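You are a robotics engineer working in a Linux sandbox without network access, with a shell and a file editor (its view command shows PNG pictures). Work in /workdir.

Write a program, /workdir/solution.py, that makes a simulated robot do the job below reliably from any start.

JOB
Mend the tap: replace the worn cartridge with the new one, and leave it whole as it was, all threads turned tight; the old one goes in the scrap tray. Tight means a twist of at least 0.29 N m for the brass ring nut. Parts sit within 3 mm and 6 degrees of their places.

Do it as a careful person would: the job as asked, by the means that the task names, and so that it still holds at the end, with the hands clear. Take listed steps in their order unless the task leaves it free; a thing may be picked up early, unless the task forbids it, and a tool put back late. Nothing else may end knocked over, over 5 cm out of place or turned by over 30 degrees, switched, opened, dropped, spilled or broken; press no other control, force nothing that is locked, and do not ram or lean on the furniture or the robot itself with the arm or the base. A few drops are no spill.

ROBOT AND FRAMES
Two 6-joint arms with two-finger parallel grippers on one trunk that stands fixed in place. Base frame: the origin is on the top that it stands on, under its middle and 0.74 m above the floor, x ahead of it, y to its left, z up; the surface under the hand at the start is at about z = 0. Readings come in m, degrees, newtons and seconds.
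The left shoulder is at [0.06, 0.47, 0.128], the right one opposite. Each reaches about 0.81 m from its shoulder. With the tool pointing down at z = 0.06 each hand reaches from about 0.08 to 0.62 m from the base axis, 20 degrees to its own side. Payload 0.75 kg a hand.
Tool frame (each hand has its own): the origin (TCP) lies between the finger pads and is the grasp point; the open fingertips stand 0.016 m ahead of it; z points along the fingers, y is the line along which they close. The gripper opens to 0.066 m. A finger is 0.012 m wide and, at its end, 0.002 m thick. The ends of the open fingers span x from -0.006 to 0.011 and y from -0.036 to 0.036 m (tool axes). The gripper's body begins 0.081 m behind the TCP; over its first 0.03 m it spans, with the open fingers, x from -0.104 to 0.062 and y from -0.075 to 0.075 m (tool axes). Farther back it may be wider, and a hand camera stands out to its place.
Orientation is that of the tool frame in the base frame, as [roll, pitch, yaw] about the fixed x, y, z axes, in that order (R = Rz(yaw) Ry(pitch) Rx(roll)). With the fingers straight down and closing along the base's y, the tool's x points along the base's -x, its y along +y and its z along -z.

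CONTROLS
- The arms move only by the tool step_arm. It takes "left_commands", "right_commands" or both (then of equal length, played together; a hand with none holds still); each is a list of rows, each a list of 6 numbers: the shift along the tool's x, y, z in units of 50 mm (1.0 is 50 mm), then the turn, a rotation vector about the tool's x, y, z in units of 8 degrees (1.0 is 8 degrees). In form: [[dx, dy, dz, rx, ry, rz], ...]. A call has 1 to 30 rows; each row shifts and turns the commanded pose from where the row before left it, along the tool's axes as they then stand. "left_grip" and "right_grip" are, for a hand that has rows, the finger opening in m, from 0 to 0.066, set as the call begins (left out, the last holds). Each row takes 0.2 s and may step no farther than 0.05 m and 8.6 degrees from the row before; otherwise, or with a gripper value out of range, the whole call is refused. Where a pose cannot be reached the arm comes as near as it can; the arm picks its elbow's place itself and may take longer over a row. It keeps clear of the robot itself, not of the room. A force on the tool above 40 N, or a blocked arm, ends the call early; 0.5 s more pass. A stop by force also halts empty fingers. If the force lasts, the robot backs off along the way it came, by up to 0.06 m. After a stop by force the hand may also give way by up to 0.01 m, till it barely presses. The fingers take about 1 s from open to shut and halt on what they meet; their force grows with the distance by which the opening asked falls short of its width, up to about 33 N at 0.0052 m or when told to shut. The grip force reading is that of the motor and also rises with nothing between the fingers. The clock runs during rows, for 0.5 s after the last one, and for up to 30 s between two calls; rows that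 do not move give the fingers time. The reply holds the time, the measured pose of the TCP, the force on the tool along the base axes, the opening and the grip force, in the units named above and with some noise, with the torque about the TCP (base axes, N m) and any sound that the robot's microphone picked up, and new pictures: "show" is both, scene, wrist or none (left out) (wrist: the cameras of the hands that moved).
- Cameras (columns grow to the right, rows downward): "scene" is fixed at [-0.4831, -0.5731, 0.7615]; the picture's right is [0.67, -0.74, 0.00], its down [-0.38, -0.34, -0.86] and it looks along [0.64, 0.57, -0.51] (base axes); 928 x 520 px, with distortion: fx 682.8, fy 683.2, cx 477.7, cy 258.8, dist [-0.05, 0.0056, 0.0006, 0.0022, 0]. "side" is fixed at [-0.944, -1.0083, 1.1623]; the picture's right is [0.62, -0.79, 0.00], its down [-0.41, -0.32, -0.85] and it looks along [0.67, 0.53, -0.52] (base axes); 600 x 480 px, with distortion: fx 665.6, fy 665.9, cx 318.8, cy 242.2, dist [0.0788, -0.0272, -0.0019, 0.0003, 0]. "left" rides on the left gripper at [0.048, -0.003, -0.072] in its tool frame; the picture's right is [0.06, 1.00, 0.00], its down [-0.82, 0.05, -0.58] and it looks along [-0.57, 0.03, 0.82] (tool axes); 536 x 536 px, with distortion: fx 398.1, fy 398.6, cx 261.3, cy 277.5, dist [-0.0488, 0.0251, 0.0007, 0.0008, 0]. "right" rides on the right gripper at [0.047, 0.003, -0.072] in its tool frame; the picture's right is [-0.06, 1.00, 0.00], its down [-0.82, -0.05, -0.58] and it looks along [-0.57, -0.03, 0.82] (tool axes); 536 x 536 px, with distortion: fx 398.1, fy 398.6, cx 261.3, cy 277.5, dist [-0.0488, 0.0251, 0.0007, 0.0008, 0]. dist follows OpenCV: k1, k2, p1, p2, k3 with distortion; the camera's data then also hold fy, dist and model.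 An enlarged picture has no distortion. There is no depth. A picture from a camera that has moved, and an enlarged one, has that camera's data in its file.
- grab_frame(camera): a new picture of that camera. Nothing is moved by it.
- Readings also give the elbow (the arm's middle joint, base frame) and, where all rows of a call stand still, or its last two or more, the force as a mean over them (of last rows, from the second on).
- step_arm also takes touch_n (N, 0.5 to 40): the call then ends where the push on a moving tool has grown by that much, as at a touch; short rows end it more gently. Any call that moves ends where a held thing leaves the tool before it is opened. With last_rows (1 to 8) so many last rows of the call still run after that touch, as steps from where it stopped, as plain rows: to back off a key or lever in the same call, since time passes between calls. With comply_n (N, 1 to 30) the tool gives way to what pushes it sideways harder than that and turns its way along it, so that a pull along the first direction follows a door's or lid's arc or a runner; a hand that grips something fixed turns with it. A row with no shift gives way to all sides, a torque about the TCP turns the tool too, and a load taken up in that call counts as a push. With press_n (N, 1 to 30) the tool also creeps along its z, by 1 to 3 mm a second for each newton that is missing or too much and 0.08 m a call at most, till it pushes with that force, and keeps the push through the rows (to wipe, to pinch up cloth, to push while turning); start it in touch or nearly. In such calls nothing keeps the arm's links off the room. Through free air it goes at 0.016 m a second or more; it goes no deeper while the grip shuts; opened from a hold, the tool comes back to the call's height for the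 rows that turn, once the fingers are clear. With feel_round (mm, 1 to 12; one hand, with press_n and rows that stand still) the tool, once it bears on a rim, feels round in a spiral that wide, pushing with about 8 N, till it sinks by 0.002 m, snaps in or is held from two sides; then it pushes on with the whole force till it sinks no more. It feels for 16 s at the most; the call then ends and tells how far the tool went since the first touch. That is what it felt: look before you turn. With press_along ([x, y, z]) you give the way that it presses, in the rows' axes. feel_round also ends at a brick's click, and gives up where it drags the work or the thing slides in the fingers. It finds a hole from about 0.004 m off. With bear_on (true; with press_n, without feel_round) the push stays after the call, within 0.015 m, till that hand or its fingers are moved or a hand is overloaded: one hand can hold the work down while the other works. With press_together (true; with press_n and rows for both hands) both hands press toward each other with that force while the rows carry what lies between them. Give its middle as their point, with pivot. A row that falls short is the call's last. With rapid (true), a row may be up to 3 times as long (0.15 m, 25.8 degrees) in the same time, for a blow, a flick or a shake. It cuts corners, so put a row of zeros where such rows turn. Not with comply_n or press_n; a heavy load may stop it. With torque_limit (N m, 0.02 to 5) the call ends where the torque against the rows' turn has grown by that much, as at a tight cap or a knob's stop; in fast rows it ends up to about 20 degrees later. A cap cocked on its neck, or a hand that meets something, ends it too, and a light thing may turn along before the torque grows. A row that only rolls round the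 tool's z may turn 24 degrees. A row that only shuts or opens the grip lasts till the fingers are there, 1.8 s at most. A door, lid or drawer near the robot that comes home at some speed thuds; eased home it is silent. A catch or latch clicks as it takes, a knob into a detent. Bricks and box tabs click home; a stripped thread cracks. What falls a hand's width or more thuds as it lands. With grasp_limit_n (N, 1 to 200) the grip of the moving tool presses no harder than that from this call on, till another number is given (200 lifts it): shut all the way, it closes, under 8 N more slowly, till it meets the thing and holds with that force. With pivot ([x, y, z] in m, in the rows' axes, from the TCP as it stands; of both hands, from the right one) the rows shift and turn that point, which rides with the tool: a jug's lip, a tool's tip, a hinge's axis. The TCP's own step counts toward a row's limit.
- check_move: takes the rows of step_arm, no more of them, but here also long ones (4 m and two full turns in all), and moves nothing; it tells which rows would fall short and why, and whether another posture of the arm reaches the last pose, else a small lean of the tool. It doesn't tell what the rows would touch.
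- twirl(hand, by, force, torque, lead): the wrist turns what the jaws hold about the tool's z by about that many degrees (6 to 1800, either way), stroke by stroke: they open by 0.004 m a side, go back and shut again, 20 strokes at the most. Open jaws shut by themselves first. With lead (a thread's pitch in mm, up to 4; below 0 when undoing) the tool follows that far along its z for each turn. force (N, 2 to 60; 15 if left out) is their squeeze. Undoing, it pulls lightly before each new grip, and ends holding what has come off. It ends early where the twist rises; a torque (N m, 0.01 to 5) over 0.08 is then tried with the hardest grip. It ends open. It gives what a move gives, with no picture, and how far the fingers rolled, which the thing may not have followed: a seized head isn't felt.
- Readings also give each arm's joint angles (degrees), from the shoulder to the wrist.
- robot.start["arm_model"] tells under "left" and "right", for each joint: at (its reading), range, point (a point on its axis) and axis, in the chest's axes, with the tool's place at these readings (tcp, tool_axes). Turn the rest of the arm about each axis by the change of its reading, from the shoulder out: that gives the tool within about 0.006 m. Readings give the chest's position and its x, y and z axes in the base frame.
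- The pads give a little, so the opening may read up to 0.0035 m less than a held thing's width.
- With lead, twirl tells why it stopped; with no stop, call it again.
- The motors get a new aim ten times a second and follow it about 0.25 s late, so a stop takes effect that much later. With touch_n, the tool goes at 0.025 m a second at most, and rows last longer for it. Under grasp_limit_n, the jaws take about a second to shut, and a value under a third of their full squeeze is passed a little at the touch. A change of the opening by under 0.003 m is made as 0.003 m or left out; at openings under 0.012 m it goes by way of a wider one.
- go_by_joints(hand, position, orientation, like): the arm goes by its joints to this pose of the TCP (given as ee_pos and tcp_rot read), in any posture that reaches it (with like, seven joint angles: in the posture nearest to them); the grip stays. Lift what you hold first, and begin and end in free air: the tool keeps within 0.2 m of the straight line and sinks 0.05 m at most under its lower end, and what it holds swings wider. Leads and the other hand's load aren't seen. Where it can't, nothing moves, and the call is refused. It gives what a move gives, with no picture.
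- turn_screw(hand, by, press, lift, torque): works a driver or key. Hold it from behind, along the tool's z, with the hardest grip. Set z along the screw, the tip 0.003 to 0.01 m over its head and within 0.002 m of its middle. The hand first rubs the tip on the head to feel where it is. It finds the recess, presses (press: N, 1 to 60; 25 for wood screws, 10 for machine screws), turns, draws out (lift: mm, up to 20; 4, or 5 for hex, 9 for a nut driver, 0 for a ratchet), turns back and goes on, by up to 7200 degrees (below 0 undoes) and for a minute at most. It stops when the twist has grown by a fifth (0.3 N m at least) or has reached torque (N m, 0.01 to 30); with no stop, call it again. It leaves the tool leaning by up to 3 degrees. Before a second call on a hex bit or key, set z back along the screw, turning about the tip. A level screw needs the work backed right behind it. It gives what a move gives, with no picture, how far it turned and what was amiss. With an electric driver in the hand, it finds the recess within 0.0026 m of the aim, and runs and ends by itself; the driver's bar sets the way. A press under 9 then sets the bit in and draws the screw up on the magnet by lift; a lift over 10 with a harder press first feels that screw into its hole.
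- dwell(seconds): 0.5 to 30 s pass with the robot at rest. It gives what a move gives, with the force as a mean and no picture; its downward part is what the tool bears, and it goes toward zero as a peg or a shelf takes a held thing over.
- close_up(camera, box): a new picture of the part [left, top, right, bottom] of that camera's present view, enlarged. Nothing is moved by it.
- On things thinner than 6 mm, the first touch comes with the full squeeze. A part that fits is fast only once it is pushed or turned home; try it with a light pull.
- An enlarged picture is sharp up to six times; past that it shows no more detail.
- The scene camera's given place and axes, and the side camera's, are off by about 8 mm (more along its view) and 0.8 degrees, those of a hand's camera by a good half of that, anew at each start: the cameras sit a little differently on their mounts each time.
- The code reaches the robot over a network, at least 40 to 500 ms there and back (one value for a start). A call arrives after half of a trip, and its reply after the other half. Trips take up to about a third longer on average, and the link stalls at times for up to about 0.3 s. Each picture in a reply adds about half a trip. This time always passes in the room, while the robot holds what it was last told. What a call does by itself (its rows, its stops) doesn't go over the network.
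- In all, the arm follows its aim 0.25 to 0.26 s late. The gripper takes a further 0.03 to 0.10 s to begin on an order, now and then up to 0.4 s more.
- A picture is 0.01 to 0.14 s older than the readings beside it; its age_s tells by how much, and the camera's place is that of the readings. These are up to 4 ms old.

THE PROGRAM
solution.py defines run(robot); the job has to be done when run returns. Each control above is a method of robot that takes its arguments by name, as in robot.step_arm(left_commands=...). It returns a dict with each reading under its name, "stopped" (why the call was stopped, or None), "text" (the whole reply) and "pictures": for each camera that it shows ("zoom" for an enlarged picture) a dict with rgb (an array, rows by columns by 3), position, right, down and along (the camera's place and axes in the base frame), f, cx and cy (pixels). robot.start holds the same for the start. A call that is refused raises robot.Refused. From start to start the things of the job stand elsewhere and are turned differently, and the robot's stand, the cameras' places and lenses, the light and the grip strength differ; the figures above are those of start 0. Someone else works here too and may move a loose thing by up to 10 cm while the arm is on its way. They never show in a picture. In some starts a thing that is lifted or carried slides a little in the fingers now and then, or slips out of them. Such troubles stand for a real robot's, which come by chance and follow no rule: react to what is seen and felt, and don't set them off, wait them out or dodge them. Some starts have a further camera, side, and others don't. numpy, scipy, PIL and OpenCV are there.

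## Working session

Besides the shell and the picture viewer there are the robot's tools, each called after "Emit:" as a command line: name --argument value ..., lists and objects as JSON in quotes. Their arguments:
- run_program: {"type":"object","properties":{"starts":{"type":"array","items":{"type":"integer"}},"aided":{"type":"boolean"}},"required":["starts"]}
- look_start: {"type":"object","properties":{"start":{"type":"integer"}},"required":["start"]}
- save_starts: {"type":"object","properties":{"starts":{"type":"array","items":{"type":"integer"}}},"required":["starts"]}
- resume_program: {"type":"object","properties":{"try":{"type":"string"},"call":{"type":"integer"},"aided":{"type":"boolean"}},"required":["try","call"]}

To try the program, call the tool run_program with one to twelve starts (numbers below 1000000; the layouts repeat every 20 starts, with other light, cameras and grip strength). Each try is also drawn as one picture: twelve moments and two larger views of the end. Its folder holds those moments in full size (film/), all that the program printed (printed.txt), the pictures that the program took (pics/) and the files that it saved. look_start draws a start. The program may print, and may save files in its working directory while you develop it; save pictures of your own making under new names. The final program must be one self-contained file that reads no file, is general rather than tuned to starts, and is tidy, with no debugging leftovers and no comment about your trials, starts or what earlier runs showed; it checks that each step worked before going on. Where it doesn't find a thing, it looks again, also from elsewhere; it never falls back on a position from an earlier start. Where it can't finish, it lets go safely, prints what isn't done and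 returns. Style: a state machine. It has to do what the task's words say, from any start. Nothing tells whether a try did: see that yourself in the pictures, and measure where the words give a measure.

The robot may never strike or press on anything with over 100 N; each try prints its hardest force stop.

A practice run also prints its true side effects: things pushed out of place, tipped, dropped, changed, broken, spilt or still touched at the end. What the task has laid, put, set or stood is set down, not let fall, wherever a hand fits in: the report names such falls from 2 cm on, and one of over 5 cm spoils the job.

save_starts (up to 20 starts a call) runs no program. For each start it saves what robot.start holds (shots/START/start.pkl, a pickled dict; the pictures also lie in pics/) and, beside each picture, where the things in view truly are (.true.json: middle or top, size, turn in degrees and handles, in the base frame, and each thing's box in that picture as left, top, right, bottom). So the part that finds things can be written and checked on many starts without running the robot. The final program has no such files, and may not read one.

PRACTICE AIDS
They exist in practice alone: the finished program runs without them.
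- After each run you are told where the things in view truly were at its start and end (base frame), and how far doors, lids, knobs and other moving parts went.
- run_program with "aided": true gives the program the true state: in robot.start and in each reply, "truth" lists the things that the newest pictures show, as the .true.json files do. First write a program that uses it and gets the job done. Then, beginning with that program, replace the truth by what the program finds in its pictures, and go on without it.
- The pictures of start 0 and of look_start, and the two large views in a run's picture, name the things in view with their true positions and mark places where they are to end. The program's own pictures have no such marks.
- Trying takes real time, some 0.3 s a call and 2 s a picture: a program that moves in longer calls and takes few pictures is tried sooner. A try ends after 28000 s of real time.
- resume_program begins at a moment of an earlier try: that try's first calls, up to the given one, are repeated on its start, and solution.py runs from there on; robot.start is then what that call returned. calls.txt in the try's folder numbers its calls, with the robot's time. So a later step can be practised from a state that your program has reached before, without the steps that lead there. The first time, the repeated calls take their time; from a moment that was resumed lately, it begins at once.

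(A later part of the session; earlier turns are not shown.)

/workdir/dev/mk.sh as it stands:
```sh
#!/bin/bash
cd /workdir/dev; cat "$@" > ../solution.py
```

View /tmp/a.png

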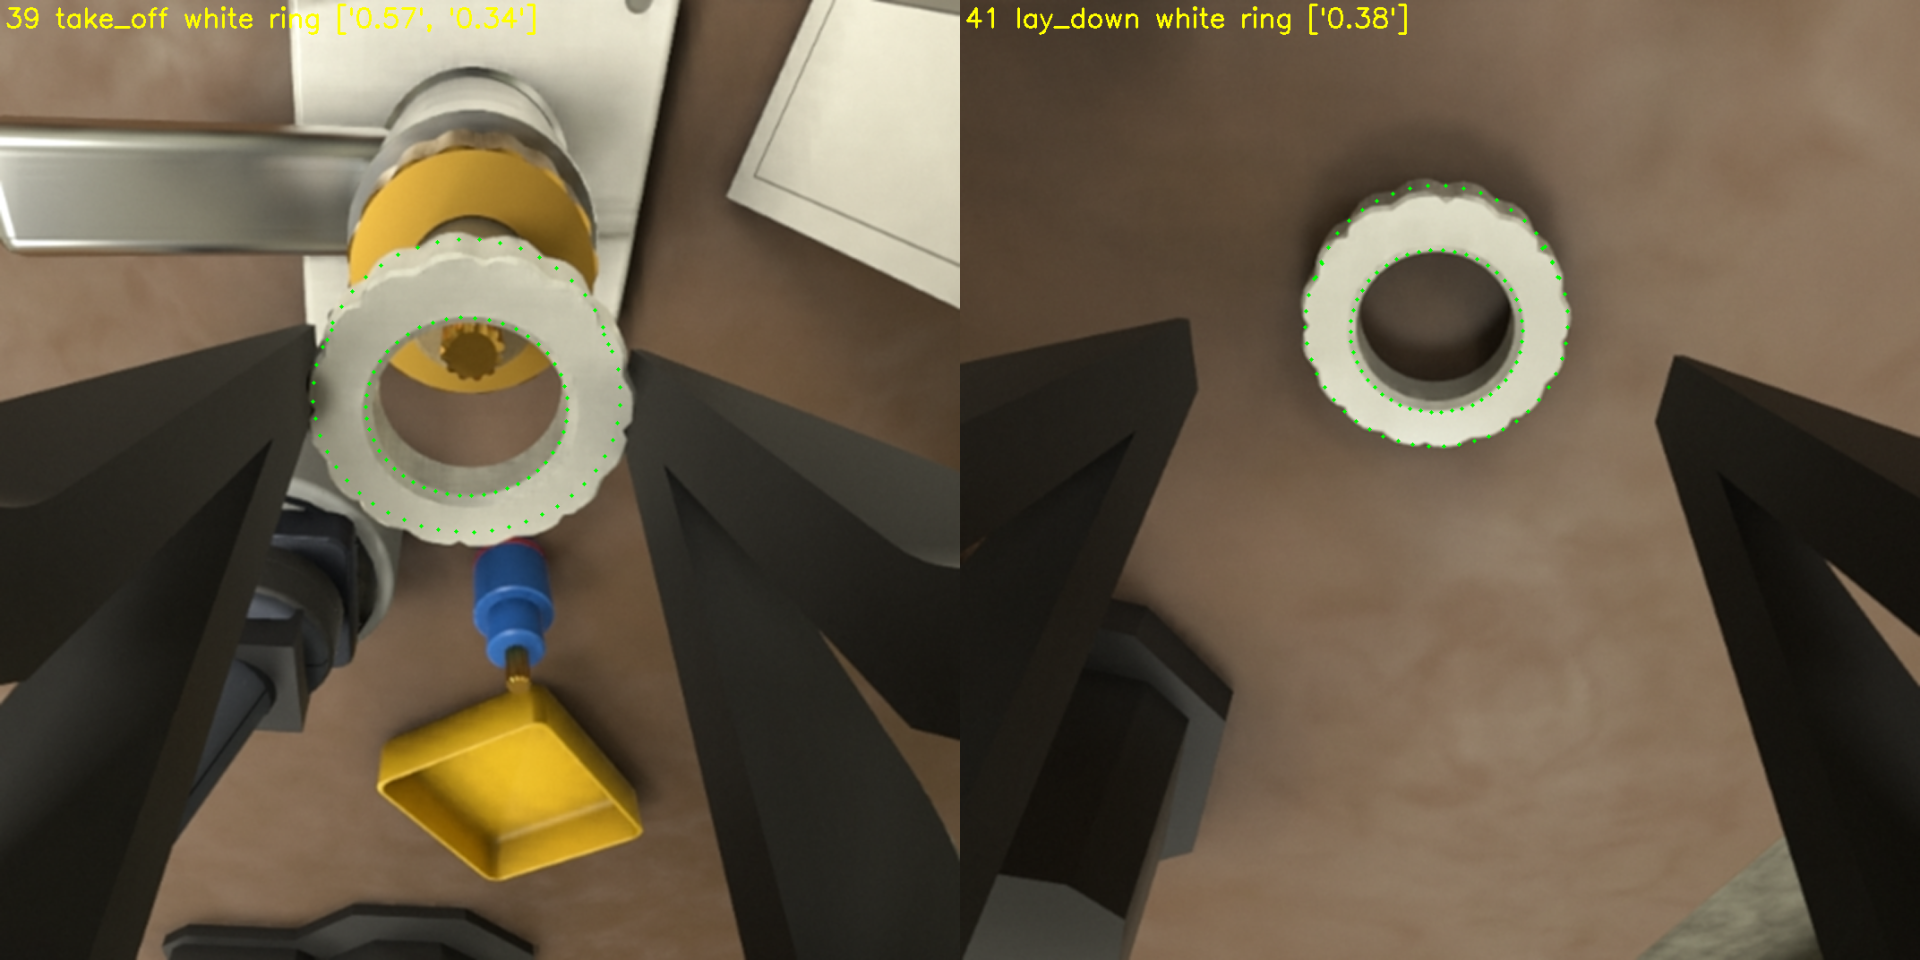

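```bash
cd /workdir; wc -l src/*.py; cat src/mk.sh; cat src/a_geo.py; cat src/b_cam.py
```

```text
  144 src/a_geo.py
  294 src/b_cam.py
  284 src/c_arm.py
  156 src/d_shapes.py
   73 src/e_survey.py
  132 src/f_room.py
  646 src/g_job.py
   82 src/z_dev.py
 1811 total
#!/bin/bash
cd /workdir/src; cat [a-y]_*.py > ../solution.py; [ "$1" = final ] || cat z_dev.py >> ../solution.py; python3 -m py_compile ../solution.py; wc -l ../solution.py
"""Mend the tap: strip it, scrap the worn cartridge, fit the new one and build it up again.

Each arm is calibrated against the tap with its hand camera. Things are located by fitting their outlines to the
pictures, contacts are made by feel, and a state machine (`Mender`) strings the steps together.
"""

from functools import lru_cache

import cv2
import numpy as np
from scipy.optimize import least_squares
from scipy.spatial.transform import Rotation

DEG = np.pi / 180
UP = np.array([0.0, 0.0, 1.0])


class Trouble(Exception):
    """A step did not work."""


# ---------------------------------------------------------------- poses (4 x 4 matrices)

def unit(v):
    return v / (np.linalg.norm(v, axis=-1, keepdims=True) + 1e-15)


def norm(v):
    return float(np.linalg.norm(v))


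def turn(rotvec):
    return Rotation.from_rotvec(rotvec).as_matrix()


def turn_of(matrix):
    return Rotation.from_matrix(matrix).as_rotvec()


def wrap(angle):
    return (angle + np.pi) % (2 * np.pi) - np.pi


def frame(position=(0, 0, 0), axes=None):
    pose = np.eye(4)
    pose[:3, 3] = position
    if axes is not None:
        pose[:3, :3] = axes
    return pose


def inverse(pose):
    return frame(-pose[:3, :3].T @ pose[:3, 3], pose[:3, :3].T)


def apply(pose, points):
    return np.asarray(points) @ pose[:3, :3].T + pose[:3, 3]


def nudge(step):
    """The pose of a shift step[:3] and a rotation vector step[3:]."""
    return frame(step[:3], turn(step[3:]))


def step_of(pose):
    return np.r_[pose[:3, 3], turn_of(pose[:3, :3])]


def raised(pose, height):
    return frame(UP * height) @ pose


def at_height(pose, height):
    return raised(pose, height - pose[2, 3])


def upright(position, yaw=0.0):
    return frame(position, turn(UP * yaw))


def yaw_of(pose):
    return np.arctan2(pose[1, 0], pose[0, 0])


def apart(one, other):
    """The level distance between two poses."""
    return norm(one[:2, 3] - other[:2, 3])


def hand_down(position, heading, lean=0.0):
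    """Tool pose with the camera looking toward `heading`, the fingers leaning that way by `lean`."""
    return frame(position, turn(UP * heading) @ turn([0, np.pi - lean, 0]))


def heading_of(tool):
    return np.arctan2(-tool[0, 1], tool[1, 1])


def toward(heading):
    return np.array([np.cos(heading), np.sin(heading), 0.0])


def lean_of(pose):
    return np.arccos(min(1.0, abs(pose[2, 2])))


def between(start, end, share):
    swing = turn_of(end[:3, :3] @ start[:3, :3].T)
    return frame(start[:3, 3] + share * (end[:3, 3] - start[:3, 3]), turn(swing * share) @ start[:3, :3])


def rigid(matrix):
    left, _, right = np.linalg.svd(matrix)
    return left @ right


def jacobian(function, point, steps):
    base = function(point)
    return np.array([(function(point + step) - base) / norm(step) for step in np.diag(steps)]).T


def grid(*ranges):
    return np.stack(np.meshgrid(*ranges, indexing="ij"), -1).reshape(-1, len(ranges))


def span(reach, stride):
    """Evenly spaced values from -reach to reach, with 0 among them."""
    count = int(np.ceil(reach / stride - 1e-6))
    return np.linspace(-reach, reach, 2 * count + 1)


def nudges(x=(0,), y=(0,), z=(0,), roll=(0,), pitch=(0,), yaw=(0,)):
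    """The poses of all combinations of the given shifts and turns."""
    steps = grid(x, y, z, roll, pitch, yaw).astype(float)
    poses = np.tile(np.eye(4), (len(steps), 1, 1))
    poses[:, :3, 3], poses[:, :3, :3] = steps[:, :3], turn(steps[:, 3:])
    return poses


def spread_of(shift, angle):
    """The covariance of a nudge."""
    return np.diag(np.r_[np.broadcast_to(shift, 3), np.broadcast_to(angle, 3)] ** 2)


# ---------------------------------------------------------------- pictures

# How an edge shows: the colour weights that fall from inside to outside; ANY is any change of colour.
PALE, RED, BLUE, YELLOW, DARK, ANY = range(6)
CONTRAST = np.array([[0, 0, 1], [1, -1, 0], [-0.7, 0, 0.7], [0.5, 0.3, -0.8], [-1, 0, 0], [0, 0, 0]])


class View:
    """A picture and the pose of its camera (x right, y down, z along)."""

    def __init__(self, picture):
        axes = rigid(np.array([picture["right"], picture["down"], picture["along"]], float).T)
        self.pose = frame(picture["position"], axes)
        self.focal = np.array([picture["f"], picture.get("fy", picture["f"])], float)
        self.centre = np.array([picture["cx"], picture["cy"]], float)
        self.dist = np.array(picture.get("dist", np.zeros(5)), float)
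        self.rgb = np.asarray(picture["rgb"]).astype(np.float32)
        self.size = np.array(self.rgb.shape[1::-1])
        self.hidden = np.zeros(self.rgb.shape[:2], np.float32)

    @lru_cache(maxsize=8)
    def blurred(self, width):
        return cv2.GaussianBlur(self.rgb, (0, 0), width)

    def project(self, points):
        """Pixels of points given in the camera's own frame."""
        flat = points[..., :2] / np.maximum(points[..., 2:], 1e-3)
        x, y = flat[..., 0], flat[..., 1]
        k1, k2, p1, p2, k3 = self.dist
        r2 = np.minimum(x * x + y * y, 2.0)
        bulge = 1 + r2 * (k1 + r2 * (k2 + r2 * k3))
        bent = [x * bulge + 2 * p1 * x * y + p2 * (r2 + 2 * x * x), y * bulge + p1 * (r2 + 2 * y * y) + 2 * p2 * x * y]
        return np.stack(bent, -1) * self.focal + self.centre

    def pixels(self, points):
        return self.project(apply(inverse(self.pose), points))

    def scale(self, point):
        """Pixels per metre at a point of the base frame."""
        return self.focal[0] / max(apply(inverse(self.pose), point)[2], 0.03)

    def on_level(self, pixel, height):
        """The point at that height which shows at the pixel."""
        matrix = np.array([[self.focal[0], 0, self.centre[0]], [0, self.focal[1], self.centre[1]], [0, 0, 1]])
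        flat = cv2.undistortPoints(np.array(pixel, float).reshape(1, 1, 2), matrix, self.dist).ravel()
        ray, eye = self.pose[:3, :3] @ np.r_[flat, 1], self.pose[:3, 3]
        return eye + ray * (height - eye[2]) / min(ray[2], -1e-3)

    @staticmethod
    def sample(image, pixels):
        rows = np.clip(pixels, -9, 9999).reshape(-1, pixels.shape[-2], 2).astype(np.float32)
        values = cv2.remap(image, rows[..., 0], rows[..., 1], cv2.INTER_LINEAR, borderMode=cv2.BORDER_REPLICATE)
        return values.reshape(pixels.shape[:-1] + image.shape[2:])

    def shows(self, pixels, margin=3):
        inside = ((pixels > margin) & (pixels < self.size - 1 - margin)).all(-1)
        return inside & (self.sample(self.hidden, pixels) < 0.5)

    def hide(self, points):
        """Rule out the part of the picture that a body with these corner points covers."""
        cv2.fillConvexPoly(self.hidden, cv2.convexHull(np.round(self.pixels(points)).astype(np.int32)), 1.0)

    def across(self, pixels, normals, reach):
        """Colours along each normal in half-pixel steps, smoothed along the edge."""
        steps = np.arange(-reach, reach + 0.01, 0.5)
        lines = pixels[:, None] + steps[None, :, None] * normals[:, None]
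        along = normals[:, None, ::-1] * [1, -1]
        return steps, sum(self.sample(self.rgb, lines + k * along) for k in (-1.5, -0.5, 0.5, 1.5)) / 4

    def blobs(self, colour, height, width):
        """Points at that height where a patch of the colour shows, about `width` across."""
        r, g, b = self.blurred(0.8).transpose(2, 0, 1)
        mask = {RED: r - np.maximum(g, b) > 0.5 * (r + 20), BLUE: b - r > 0.35 * (b + 20),
                YELLOW: (np.minimum(r, g) - b > 0.55 * (g + 20)) & (g > 0.55 * r)}[colour]
        _, _, stats, middles = cv2.connectedComponentsWithStats(mask.astype(np.uint8))
        points = [(self.on_level(middle, height), area) for middle, area in zip(middles[1:], stats[1:, 4]) if area > 15]
        return [point for point, area in points if 0.4 < np.sqrt(area) / (width * self.scale(point)) < 1.7]


# ---------------------------------------------------------------- outlines

class Edges:
    """Points on a model's edges, their outward normals and how each shows."""

    def __init__(self, points, normals, kinds):
        self.points, self.normals = points, normals
        self.kinds = np.broadcast_to(kinds, len(points))

    def __len__(self):
        return len(self.points)

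    def __add__(self, other):
        return Edges(np.r_[self.points, other.points], np.r_[self.normals, other.normals],
                     np.r_[self.kinds, other.kinds])

    def only(self, keep):
        return Edges(self.points[keep], self.normals[keep], self.kinds[keep])

    def moved(self, pose):
        return Edges(apply(pose, self.points), self.normals @ pose[:3, :3].T, self.kinds)


NO_EDGES = Edges(np.zeros((0, 3)), np.zeros((0, 3)), ANY)


def line_edges(eye, start, end, outward, count, kind, rounding=0.0):
    start, end = np.array(start, float), np.array(end, float)
    normal = unit(np.cross(end - start, eye - start))
    normal *= np.sign(normal @ outward)
    points = start + np.linspace(0, 1, count)[:, None] * (end - start) + rounding * normal
    return Edges(points, np.tile(normal, (count, 1)), kind)


def circle_edges(eye, radius, height, kind, count=48):
    angles = np.arange(count) * 2 * np.pi / count
    outward = np.c_[np.cos(angles), np.sin(angles), 0 * angles]
    points = outward * radius + UP * height
    normals = unit(np.cross(np.cross(UP, outward), eye - points))
    return Edges(points, normals * np.sign((normals * outward).sum(1))[:, None], kind)


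def flank_edges(eye, radius, bottom, top, kind, count=6):
    """The two straight outlines of an upright cylinder."""
    edges, distance = NO_EDGES, norm(eye[:2])
    if distance > 1.2 * radius:
        for side in (-1, 1):
            outward = toward(np.arctan2(eye[1], eye[0]) + side * np.arccos(radius / distance))
            edges += line_edges(eye, outward * radius + UP * bottom, outward * radius + UP * top, outward, count, kind)
    return edges


def slab_edges(eye, size, corner, kind, rounding=0.002):
    """The outline of a slab on the table; `size` is its half length, half width and height."""
    edges = NO_EDGES
    for axis, side in ((0, 1), (0, -1), (1, 1), (1, -1)):
        outward, along = side * np.eye(3)[axis], np.eye(3)[1 - axis] * (size[1 - axis] - corner)
        beyond = eye @ outward > size[axis]
        middle = outward * (size[axis] - rounding) + UP * (rounding if beyond else size[2] - rounding)
        edges += line_edges(eye, middle - along, middle + along, outward, 28, kind, rounding)
        if eye @ outward > size[axis] + 0.25 * eye[2]:
            crease = outward * (size[axis] - 0.0006) + UP * (size[2] - 0.0006)
            edges += line_edges(eye, crease - along, crease + along, outward, 20, ANY)
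    return edges


def behind_cylinder(points, eye, radius, bottom, top):
    ray = eye - points
    a = (ray[:, :2] ** 2).sum(1) + 1e-12
    b = (points[:, :2] * ray[:, :2]).sum(1)
    room = b * b - a * ((points[:, :2] ** 2).sum(1) - radius ** 2)
    root = np.sqrt(np.maximum(room, 0))
    ends = (np.array([[bottom], [top]]) - points[:, 2]) / (ray[:, 2] + 1e-12)
    first = np.maximum(np.maximum((-b - root) / a, ends.min(0)), 0)
    last = np.minimum(np.minimum((-b + root) / a, ends.max(0)), 1)
    return (room > 0) & (last > first)


def behind_box(points, eye, low, high):
    ends = (np.array([low, high])[:, None] - points) / (eye - points + 1e-12)
    return np.minimum(ends.max(0).min(1), 1) > np.maximum(ends.min(0).max(1), 0)


def contrast(inner, outer, kinds):
    """How strongly edges of these kinds show between two colours; the edges run along the last axis but one."""
    change = inner - outer
    strength = np.where(kinds == ANY, np.linalg.norm(change, axis=-1) / 1.7, (change * CONTRAST[kinds]).sum(-1))
    return strength / ((inner + outer).mean(-1) / 2 + 40)


def nearest_edges(view, edges, reach):
    """Where each edge point (camera frame) is seen: the strongest step within reach, nearer ones preferred."""
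    pixels = view.project(edges.points)
    normals = unit(view.project(edges.points + 1e-4 * edges.normals) - pixels)
    steps, colours = view.across(pixels, normals, reach + 1)
    steps, strength = steps[1:-1], contrast(colours[:, :-2], colours[:, 2:], edges.kinds[:, None])
    middle = strength[:, 1:-1]
    peaks = (middle >= strength[:, :-2]) & (middle > strength[:, 2:])
    merit = np.where(peaks, np.minimum(middle, 0.25), 0) * np.exp(-(steps[1:-1] / reach) ** 2)
    best, rows = merit.argmax(1) + 1, np.arange(len(pixels))
    a, b, c = (strength[rows, best + k] for k in (-1, 0, 1))
    offsets = steps[best] + 0.25 * np.clip((a - c) / (a - 2 * b + c - 1e-9), -1, 1)
    weights = np.clip((b - 0.02) / 0.08, 0, 1) * (merit.max(1) > 0)
    return pixels + offsets[:, None] * normals, normals, weights


def sweep(view, edges, poses, stride, least=1.0):
    """How well the edges show (up to 1) at each of many poses that lie about `stride` metres apart.

    Edges out of sight do not count against a pose while the share `least` of them is in sight.
    """
    if len(edges) < 8:
        return np.zeros(len(poses))
    if len(poses) > 900:
        return np.concatenate([sweep(view, edges, half, stride, least) for half in np.array_split(poses, 2)])
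    gap = float(np.clip(round(0.8 * stride * view.scale(poses[len(poses) // 2, :3, 3])), 1.5, 24))
    poses = inverse(view.pose) @ poses
    swings = poses[:, :3, :3].transpose(0, 2, 1)
    points = edges.points @ swings + poses[:, None, :3, 3]
    pixels = view.project(points)
    normals = unit(view.project(points + 1e-4 * edges.normals @ swings) - pixels)
    inner, outer = (view.sample(view.blurred(gap / 2), pixels + side * gap * normals) for side in (-1, 1))
    strength, shown = np.clip(contrast(inner, outer, edges.kinds) / 0.3, -0.7, 1), view.shows(pixels)
    return (strength * shown).sum(1) / np.maximum(shown.sum(1), least * len(edges))


def search(view, outline, centres, moves, stride, least=1.0):
    """The best score and pose among all `moves` of all `centres`."""
    best = (-1.0, centres[0])
    for centre in centres:
        edges = outline(apply(inverse(centre), view.pose[:3, 3]))
        scores = sweep(view, edges.only(slice(0, None, 2)), centre @ moves, stride, least)
        if scores.max() > best[0]:
            best = (scores.max(), centre @ moves[scores.argmax()])
    return best


class Fit:
    """A model's pose, fitted to a picture's edges under a Gaussian prior.

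    `outline(eye)` gives the model's visible edges; `spread` is the prior's covariance for a nudge of `expected`.
    `share` tells how much of the outline is borne out by the picture.
    """

    NOISE = 0.6

    def __init__(self, view, outline, expected, spread, start=None, reaches=(5, 3, 2.5)):
        whiten = np.linalg.cholesky(np.linalg.inv(spread)).T
        step = np.zeros(6) if start is None else step_of(inverse(expected) @ start)
        prior = inverse(view.pose) @ expected
        self.knowledge, self.share = np.zeros((6, 6)), 0.0
        for reach in reaches:
            pose = prior @ nudge(step)
            edges = outline(inverse(pose)[:3, 3])
            if len(edges):
                edges = edges.only(view.shows(view.project(apply(pose, edges.points))))
            if len(edges) < 16:
                self.share = 0.0
                break
            seen, normals, weights = nearest_edges(view, edges.moved(pose), reach)

            def misses(trial):
                return ((view.project(apply(prior @ nudge(trial), edges.points)) - seen) * normals).sum(1)

            rates = jacobian(misses, step, [1e-5] * 6)
            for scale in (reach / 2, reach / 3, reach / 4, reach / 5):
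                miss = misses(step)
                trust = weights / (1 + (miss / scale) ** 2) ** 2 / max(self.NOISE, scale) ** 2
                self.knowledge = rates.T @ (rates * trust[:, None])
                step = step - np.linalg.solve(self.knowledge + whiten.T @ whiten,
                                              rates.T @ (miss * trust) + whiten.T @ whiten @ step)
            self.share = ((abs(misses(step)) < 0.8) & (weights > 0.25)).mean()
        self.pose = expected @ nudge(step)


# ---------------------------------------------------------------- the fingers, in the tool frame

TIP = 0.016
MIRRORS = (np.array([1, -1, 1]), np.array([1, 1, 1]))


def finger_lines(width):
    """One finger's three outlines as (start, end, outward); the other finger is its mirror image."""
    y = width / 2 - 0.0002
    back, back_way = np.array([-0.0023, y, TIP]), np.array([-0.371, 0.1047, -1])
    flank, flank_way = np.array([0.00766, y + 0.0018, TIP]), np.array([0.197, 0.4446, -1])
    return ((back + 0.002 * back_way, back + 0.04 * back_way, [-0.3, -1, 0]),
            ([-0.0008, y, TIP], [0.0076, y + 0.0002, TIP + 0.0003], [0, -1, 0.3]),
            (flank + 0.001 * flank_way, flank + 0.014 * flank_way, [1, 0.3, 1]))


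def hide_fingers(view, mount, width):
    for mirror in MIRRORS:
        (back, low, _), _, (flank, high, _) = finger_lines(width)
        corners = np.array([back + 1.6 * (low - back), [-0.0026, width / 2, TIP], [0.0094, width / 2, TIP],
                            [0.0094, width / 2 + 0.002, TIP], flank + 3 * (high - flank)])
        pixels = view.project(apply(inverse(mount), corners * mirror))
        aside = pixels[-1, 0] + 400 * mirror[1]
        polygon = np.r_[pixels, [[aside, pixels[-1, 1]], [aside, 2000], [pixels[0, 0], 2000]]]
        cv2.fillPoly(view.hidden, [np.round(polygon).astype(np.int32)], 1.0)
    view.hidden = cv2.dilate(view.hidden, np.ones((9, 9), np.uint8))


def find_mount(view, tool, width):
    """The camera's true pose in the tool frame, from the fingers' outlines; None where they are not made out."""
    def outline(eye):
        return sum((line_edges(eye, start * mirror, end * mirror, outward * mirror, count, DARK) for mirror in MIRRORS
                    for (start, end, outward), count in zip(finger_lines(width), (16, 8, 12))), NO_EDGES)

    shifts = span(0.015, 0.001)
    _, start = search(view, outline, [tool], nudges(shifts, shifts, shifts), 0.001)
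    fit = Fit(view, outline, tool, spread_of(0.006, 0.3 * DEG), start, reaches=(6, 4, 2.5, 2))
    return inverse(fit.pose) @ view.pose if fit.share > 0.7 else None
```

```bash
cd /workdir; cat src/c_arm.py
```

```text
# ---------------------------------------------------------------- arms

JOINTS = [0, 1, 3, 4, 5, 6]
STICTION = np.array([0.10, 0.58, 0.38, 0.15, 0.22, 0.12]) * DEG   # half width of each joint's dead band
STIFFNESS = np.array([100.0, 250.0, 280.0, 150.0, 250.0, 10.6])   # N m / rad
LINK_MASSES = (0.8, 0.65, 0.7)
OPEN = 0.066
STILL = [0.0] * 6
NO_POINTS = np.zeros((0, 3))

# Spread of what is calibrated per arm: six joint offsets and three joint compliances.
ARM_SPREAD = np.r_[np.array([1, 2, 3, 3, 3, 7]) * DEG, np.array([0.3, 0.6, 1.5]) * DEG]


class Chain:
    """Kinematics of one arm."""

    def __init__(self, start, hand):
        model = start["arm_model"][hand]
        chest = frame(start["chest position"], rigid(np.array(start["chest axes"]).T))
        self.home = np.array(model["at"])[JOINTS] * DEG
        self.limits = np.array(model["range"])[JOINTS] * DEG
        self.points = apply(chest, np.array(model["point"])[JOINTS])
        self.axes = unit(np.array(model["axis"])[JOINTS] @ chest[:3, :3].T)
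        self.tool = chest @ frame(model["tcp"], rigid(np.array(model["tool_axes"]).T))
        self.sense = -np.sign(self.axes[0, 2])      # the two arms are mirror images
        self.shoulder = self.points[1]
        self.hand_length = norm(self.tool[:3, 3] - self.points[4])
        self.length = norm(self.points[2] - self.points[1]) + norm(self.points[4] - self.points[2])

    def links(self, q):
        pose, points, axes = np.eye(4), [], []
        for point, axis, swing in zip(self.points, self.axes, turn(self.axes * (q - self.home)[:, None])):
            points.append(apply(pose, point))
            axes.append(pose[:3, :3] @ axis)
            pose = pose @ frame(point - swing @ point, swing)
        return pose @ self.tool, np.array(points), np.array(axes)

    def pose(self, q):
        return self.links(q)[0]

    def rates(self, q):
        pose, points, axes = self.links(q)
        return np.r_[np.cross(axes, pose[:3, 3] - points).T, axes.T]

    def joints(self, target, q):
        for _ in range(30):
            pose = self.pose(q)
            miss = np.r_[target[:3, 3] - pose[:3, 3], turn_of(target[:3, :3] @ pose[:3, :3].T)]
            if norm(miss) < 1e-5:
                break
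            rates = self.rates(q)
            step = np.linalg.solve(rates.T @ rates + 1e-5 * np.eye(6), rates.T @ miss)
            q = q + step / max(1.0, norm(step) / 0.4)
        return q

    def weight(self, q):
        """Gravity's torque on each joint."""
        pose, points, axes = self.links(q)
        middles = (0.3 * points[1] + 0.7 * points[2], (points[2] + points[4]) / 2, (points[4] + pose[:3, 3]) / 2)
        torque = np.zeros(6)
        for last, mass, middle in zip((1, 2, 4), LINK_MASSES, middles):
            share = (axes * np.cross(middle - points, -9.81 * mass * UP)).sum(1)
            torque[:last + 1] += share[:last + 1]
        return torque

    def wrist(self, tool):
        """Where the wrist is, from the shoulder."""
        return tool[:3, 3] - self.hand_length * tool[:3, 2] - self.shoulder

    def stretch(self, tool):
        return norm(self.wrist(tool)) / self.length

    def bearing(self, point):
        return np.arctan2(point[1] - self.shoulder[1], point[0] - self.shoulder[0])

    def roll(self, tool):
        """About the angle of the last joint."""
        return wrap(heading_of(tool) - self.bearing(tool[:3, 3]))

    def posture(self, tool):
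        """Rough joint angles for the pose, with the elbow up."""
        return np.array([-self.sense * self.bearing(tool[:3, 3]), 0.3, 1.3, 0, 1.5, self.sense * self.roll(tool)])

    def forearm(self, tool):
        """Points under the forearm."""
        wrist = self.wrist(tool)
        bend = self.length / 2 * np.sqrt(max(1 - self.stretch(tool) ** 2, 0))
        elbow = wrist / 2 + bend * unit(UP - unit(wrist) * unit(wrist)[2])
        return self.shoulder - 0.04 * UP + np.linspace(wrist, elbow, 10)

    def drawn_in(self, tool):
        """The pose, shifted level toward the shoulder as far as is needed to reach it."""
        wrist = self.wrist(tool)
        excess = norm(wrist[:2]) - np.sqrt(max((0.95 * self.length) ** 2 - wrist[2] ** 2, 0.01))
        return frame(-unit(wrist * [1, 1, 0]) * max(excess, 0)) @ tool

    def course(self, stops, stride):
        """Poses from stop to stop, swinging round the shoulder and rolling the way that the last joint can."""
        def split(tool):
            bearing, roll = self.bearing(tool[:3, 3]), self.roll(tool)
            return np.array([bearing, roll]), inverse(upright(self.shoulder, bearing)) @ tool @ upright(0, roll)

        poses = []
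        for (first, start), (last, end) in zip(map(split, stops), map(split, stops[1:])):
            gap, (swing, spin) = step_of(inverse(start) @ end), last - first
            length = np.hypot(norm(gap[:3]), swing * max(start[0, 3], end[0, 3]))
            count = int(max(length / stride, (norm(gap[3:]) + abs(swing + spin)) / (7.5 * DEG))) + 1
            for share in np.arange(1, count + 1) / count:
                bearing, roll = first + share * (last - first)
                poses.append(upright(self.shoulder, bearing) @ between(start, end, share) @ upright(0, -roll))
        return poses


class Arm:
    """One arm with its camera, driven in the true frame: its readings are corrected by the calibration."""

    def __init__(self, robot, hand):
        self.robot, self.hand = robot, hand
        self.chain = Chain(robot.start, hand)
        self.errors = np.zeros(len(ARM_SPREAD))
        self.heard, self.drag = "", None
        self.load = NO_POINTS       # corner points of what it holds, in the tool frame
        self.read(robot.start)
        self.mount = inverse(self.reading) @ View(robot.start["pictures"][hand]).pose
        self.found_mount = None
        self.aim = self.q.copy()
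        self.droop = np.zeros(6)

    def read(self, reply):
        angles = np.array(reply[self.hand + "_tcp_rot"]) * DEG
        self.reading = frame(reply[self.hand + "_ee_pos"], Rotation.from_euler("xyz", angles).as_matrix())
        self.q = self.chain.joints(self.reading, np.array(reply[self.hand + "_joint angles"])[JOINTS] * DEG)
        self.width = reply[self.hand + "_width"]
        self.force = reply.get(self.hand + "_mean force", reply[self.hand + "_ft_force"])[2]
        self.twist = reply[self.hand + "_torque"][2]
        self.heard += "".join(line for line in reply["text"].splitlines() if line.startswith("heard"))
        return reply

    def look(self):
        view = View(self.robot.grab_frame(camera=self.hand)["pictures"][self.hand])
        if self.found_mount is None:
            view.pose = self.mount
            self.found_mount = find_mount(view, np.eye(4), self.width)
            if self.found_mount is not None:
                self.mount = self.found_mount
        view.pose = self.pose @ self.mount
        hide_fingers(view, self.mount, self.width)
        return view

    @staticmethod
    def bend(errors, weight):
        return errors[:6] + np.r_[0, errors[6], errors[7], 0, errors[8], 0] * weight

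    def pose_at(self, q):
        return self.chain.pose(q + self.bend(self.errors, self.chain.weight(q)))

    @property
    def pose(self):
        return self.pose_at(self.q)

    def joints_for(self, target, near):
        bend = self.bend(self.errors, self.chain.weight(near))
        true = self.chain.joints(target, near + bend)
        for _ in range(2):
            bend = self.bend(self.errors, self.chain.weight(true - bend))
        return true - bend

    def reaches(self, tool):
        if self.chain.stretch(tool) > 0.97 or norm(self.chain.wrist(tool)[:2]) < 0.16:
            return False
        q = self.joints_for(tool, self.chain.posture(tool))
        return (abs(q - self.chain.limits.mean(1)) < np.diff(self.chain.limits).ravel() / 2 - 4 * DEG).all() \
            and abs(q[3]) < 70 * DEG and q[4] > 15 * DEG

    def neutral(self, q):
        """The aim at which no joint at q strains against its friction."""
        return q - self.chain.weight(q) * np.array([0, 0.18, 0.17, 0, 0, 0]) * DEG + self.droop

    def send(self, aims, grip=None, hold=0, **options):
        """Play joint aims as rows; says whether a torque limit ended them early."""
        rows, last = [], self.chain.pose(self.aim)
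        for aim in aims:
            goal = self.chain.pose(aim)
            step = step_of(inverse(last) @ goal)
            count = int(max(norm(step[:3]) / 0.048, norm(step[3:]) / (8.4 * DEG))) + 1
            poses = [between(last, goal, i / count) for i in range(count + 1)]
            rows += [(step_of(inverse(a) @ b) / np.repeat([0.05, 8 * DEG], 3)).tolist()
                     for a, b in zip(poses, poses[1:])]
            last = goal
        rows += [STILL] * hold
        if grip is not None:
            options[self.hand + "_grip"] = float(grip)
        for first in range(0, len(rows), 30):
            options[self.hand + "_commands"] = rows[first:first + 30]
            stopped = self.read(self.robot.step_arm(**options))["stopped"]
            if stopped:
                self.forget_aim()
                if "torque_limit" in options:
                    return True
                raise Trouble(f"the {self.hand} arm was stopped: {stopped}")
        if len(aims):
            self.aim = aims[-1]
        return False

    def forget_aim(self):
        self.droop = np.zeros(6)
        self.aim = self.neutral(self.q)

    def move(self, *targets, stride=0.025, force=None, hold=1, **options):
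        """Drive through the targets, leading each joint by its dead band.

        `force` is an upward force that the hand bears in a contact; the joints are aimed so that it does not bend
        the arm off its course. In free air, how far each joint droops is learnt instead.
        """
        start, q, side, aims = self.q, self.q, np.zeros(6), []
        for pose in self.chain.course([self.pose, *targets], stride):
            before, q = q, self.joints_for(pose, q)
            side = np.clip(side + (q - before) / (0.12 * DEG), -1, 1)
            aims.append(self.neutral(q) + side * STICTION - (force or 0) * self.chain.rates(q)[2] / STIFFNESS)
        self.send(aims, hold=hold, **options)
        if force is not None:
            return
        self.drag, lag = None, self.aim - self.neutral(self.q)
        if abs(lag).max() > 4 * DEG:
            self.forget_aim()
        else:
            moved = (abs(self.q - start) > 0.15 * DEG) & (abs(side) > 0.9)
            self.droop += np.where(moved, 0.6 * (lag - side * STICTION), lag - np.clip(lag, -STICTION, STICTION))

    def settle(self, target, within=0.0006, ahead=0.0):
        """Correct, in free air, until the point `ahead` of the TCP is where it is at the target."""
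        for _ in range(8):
            pose = self.pose
            gap = apply(pose, UP * ahead) - apply(target, UP * ahead)
            angle = norm(turn_of(target[:3, :3] @ pose[:3, :3].T))
            if norm(gap[:2]) < within and abs(gap[2]) < within + 0.0005 and angle < 0.6 * DEG:
                return
            self.move(target, stride=0.01)
        if norm(gap) > within + 0.004:
            raise Trouble(f"the {self.hand} hand does not get to its place")

    def push(self, target, limit, sound=None, stride=0.003):
        """Feel straight up or down to the target; ends early at the sound, or held up by `limit` newtons.

        The first step down after free air tells how much of the force reading is the joints' own drag.
        Returns the distance left.
        """
        def left():
            return way * (target[2, 3] - self.pose[2, 3])

        way = np.sign(target[2, 3] - self.pose[2, 3])
        self.heard, effort = "", 0.0 if self.drag is None else max(-way * self.force - self.drag, 0.0)
        for _ in range(int(2 * left() / stride) + 25):
            before = left()
            if before < 0.0006 or sound and sound in self.heard:
                break
            self.move(raised(target, -way * max(before - stride, -0.001)), force=-way * effort, hold=2)
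            if self.drag is None:
                self.drag = min(self.force, 8.0) if way < 0 else 3.0
            resistance, stalled = max(-way * self.force - self.drag, 0.0), before - left() < 0.2 * stride
            if stalled and max(resistance, effort) >= limit:
                break
            effort = min(max(resistance, effort + 1.0 if stalled else 0.0), limit)
        return left()

    def ease(self, target):
        """Take the strain off what the hand bears on, at its present height, and line up with the target."""
        for _ in range(2):
            self.move(at_height(target, self.pose[2, 3]), force=0.0)
        self.relax()

    def relax(self):
        self.send([self.neutral(self.q)])

    def spin(self, angle, pace, **options):
        """Turn the last joint alone, anticlockwise from above, by `pace` a row; says whether a torque limit ended it."""
        count, whole = int(np.ceil(abs(angle) / pace)), np.eye(6)[5] * self.chain.sense * angle
        return self.send([self.aim + whole * (i + 1) / count for i in range(count)], **options)

    def grip(self, opening):
        self.send([], grip=opening, hold=5)
```

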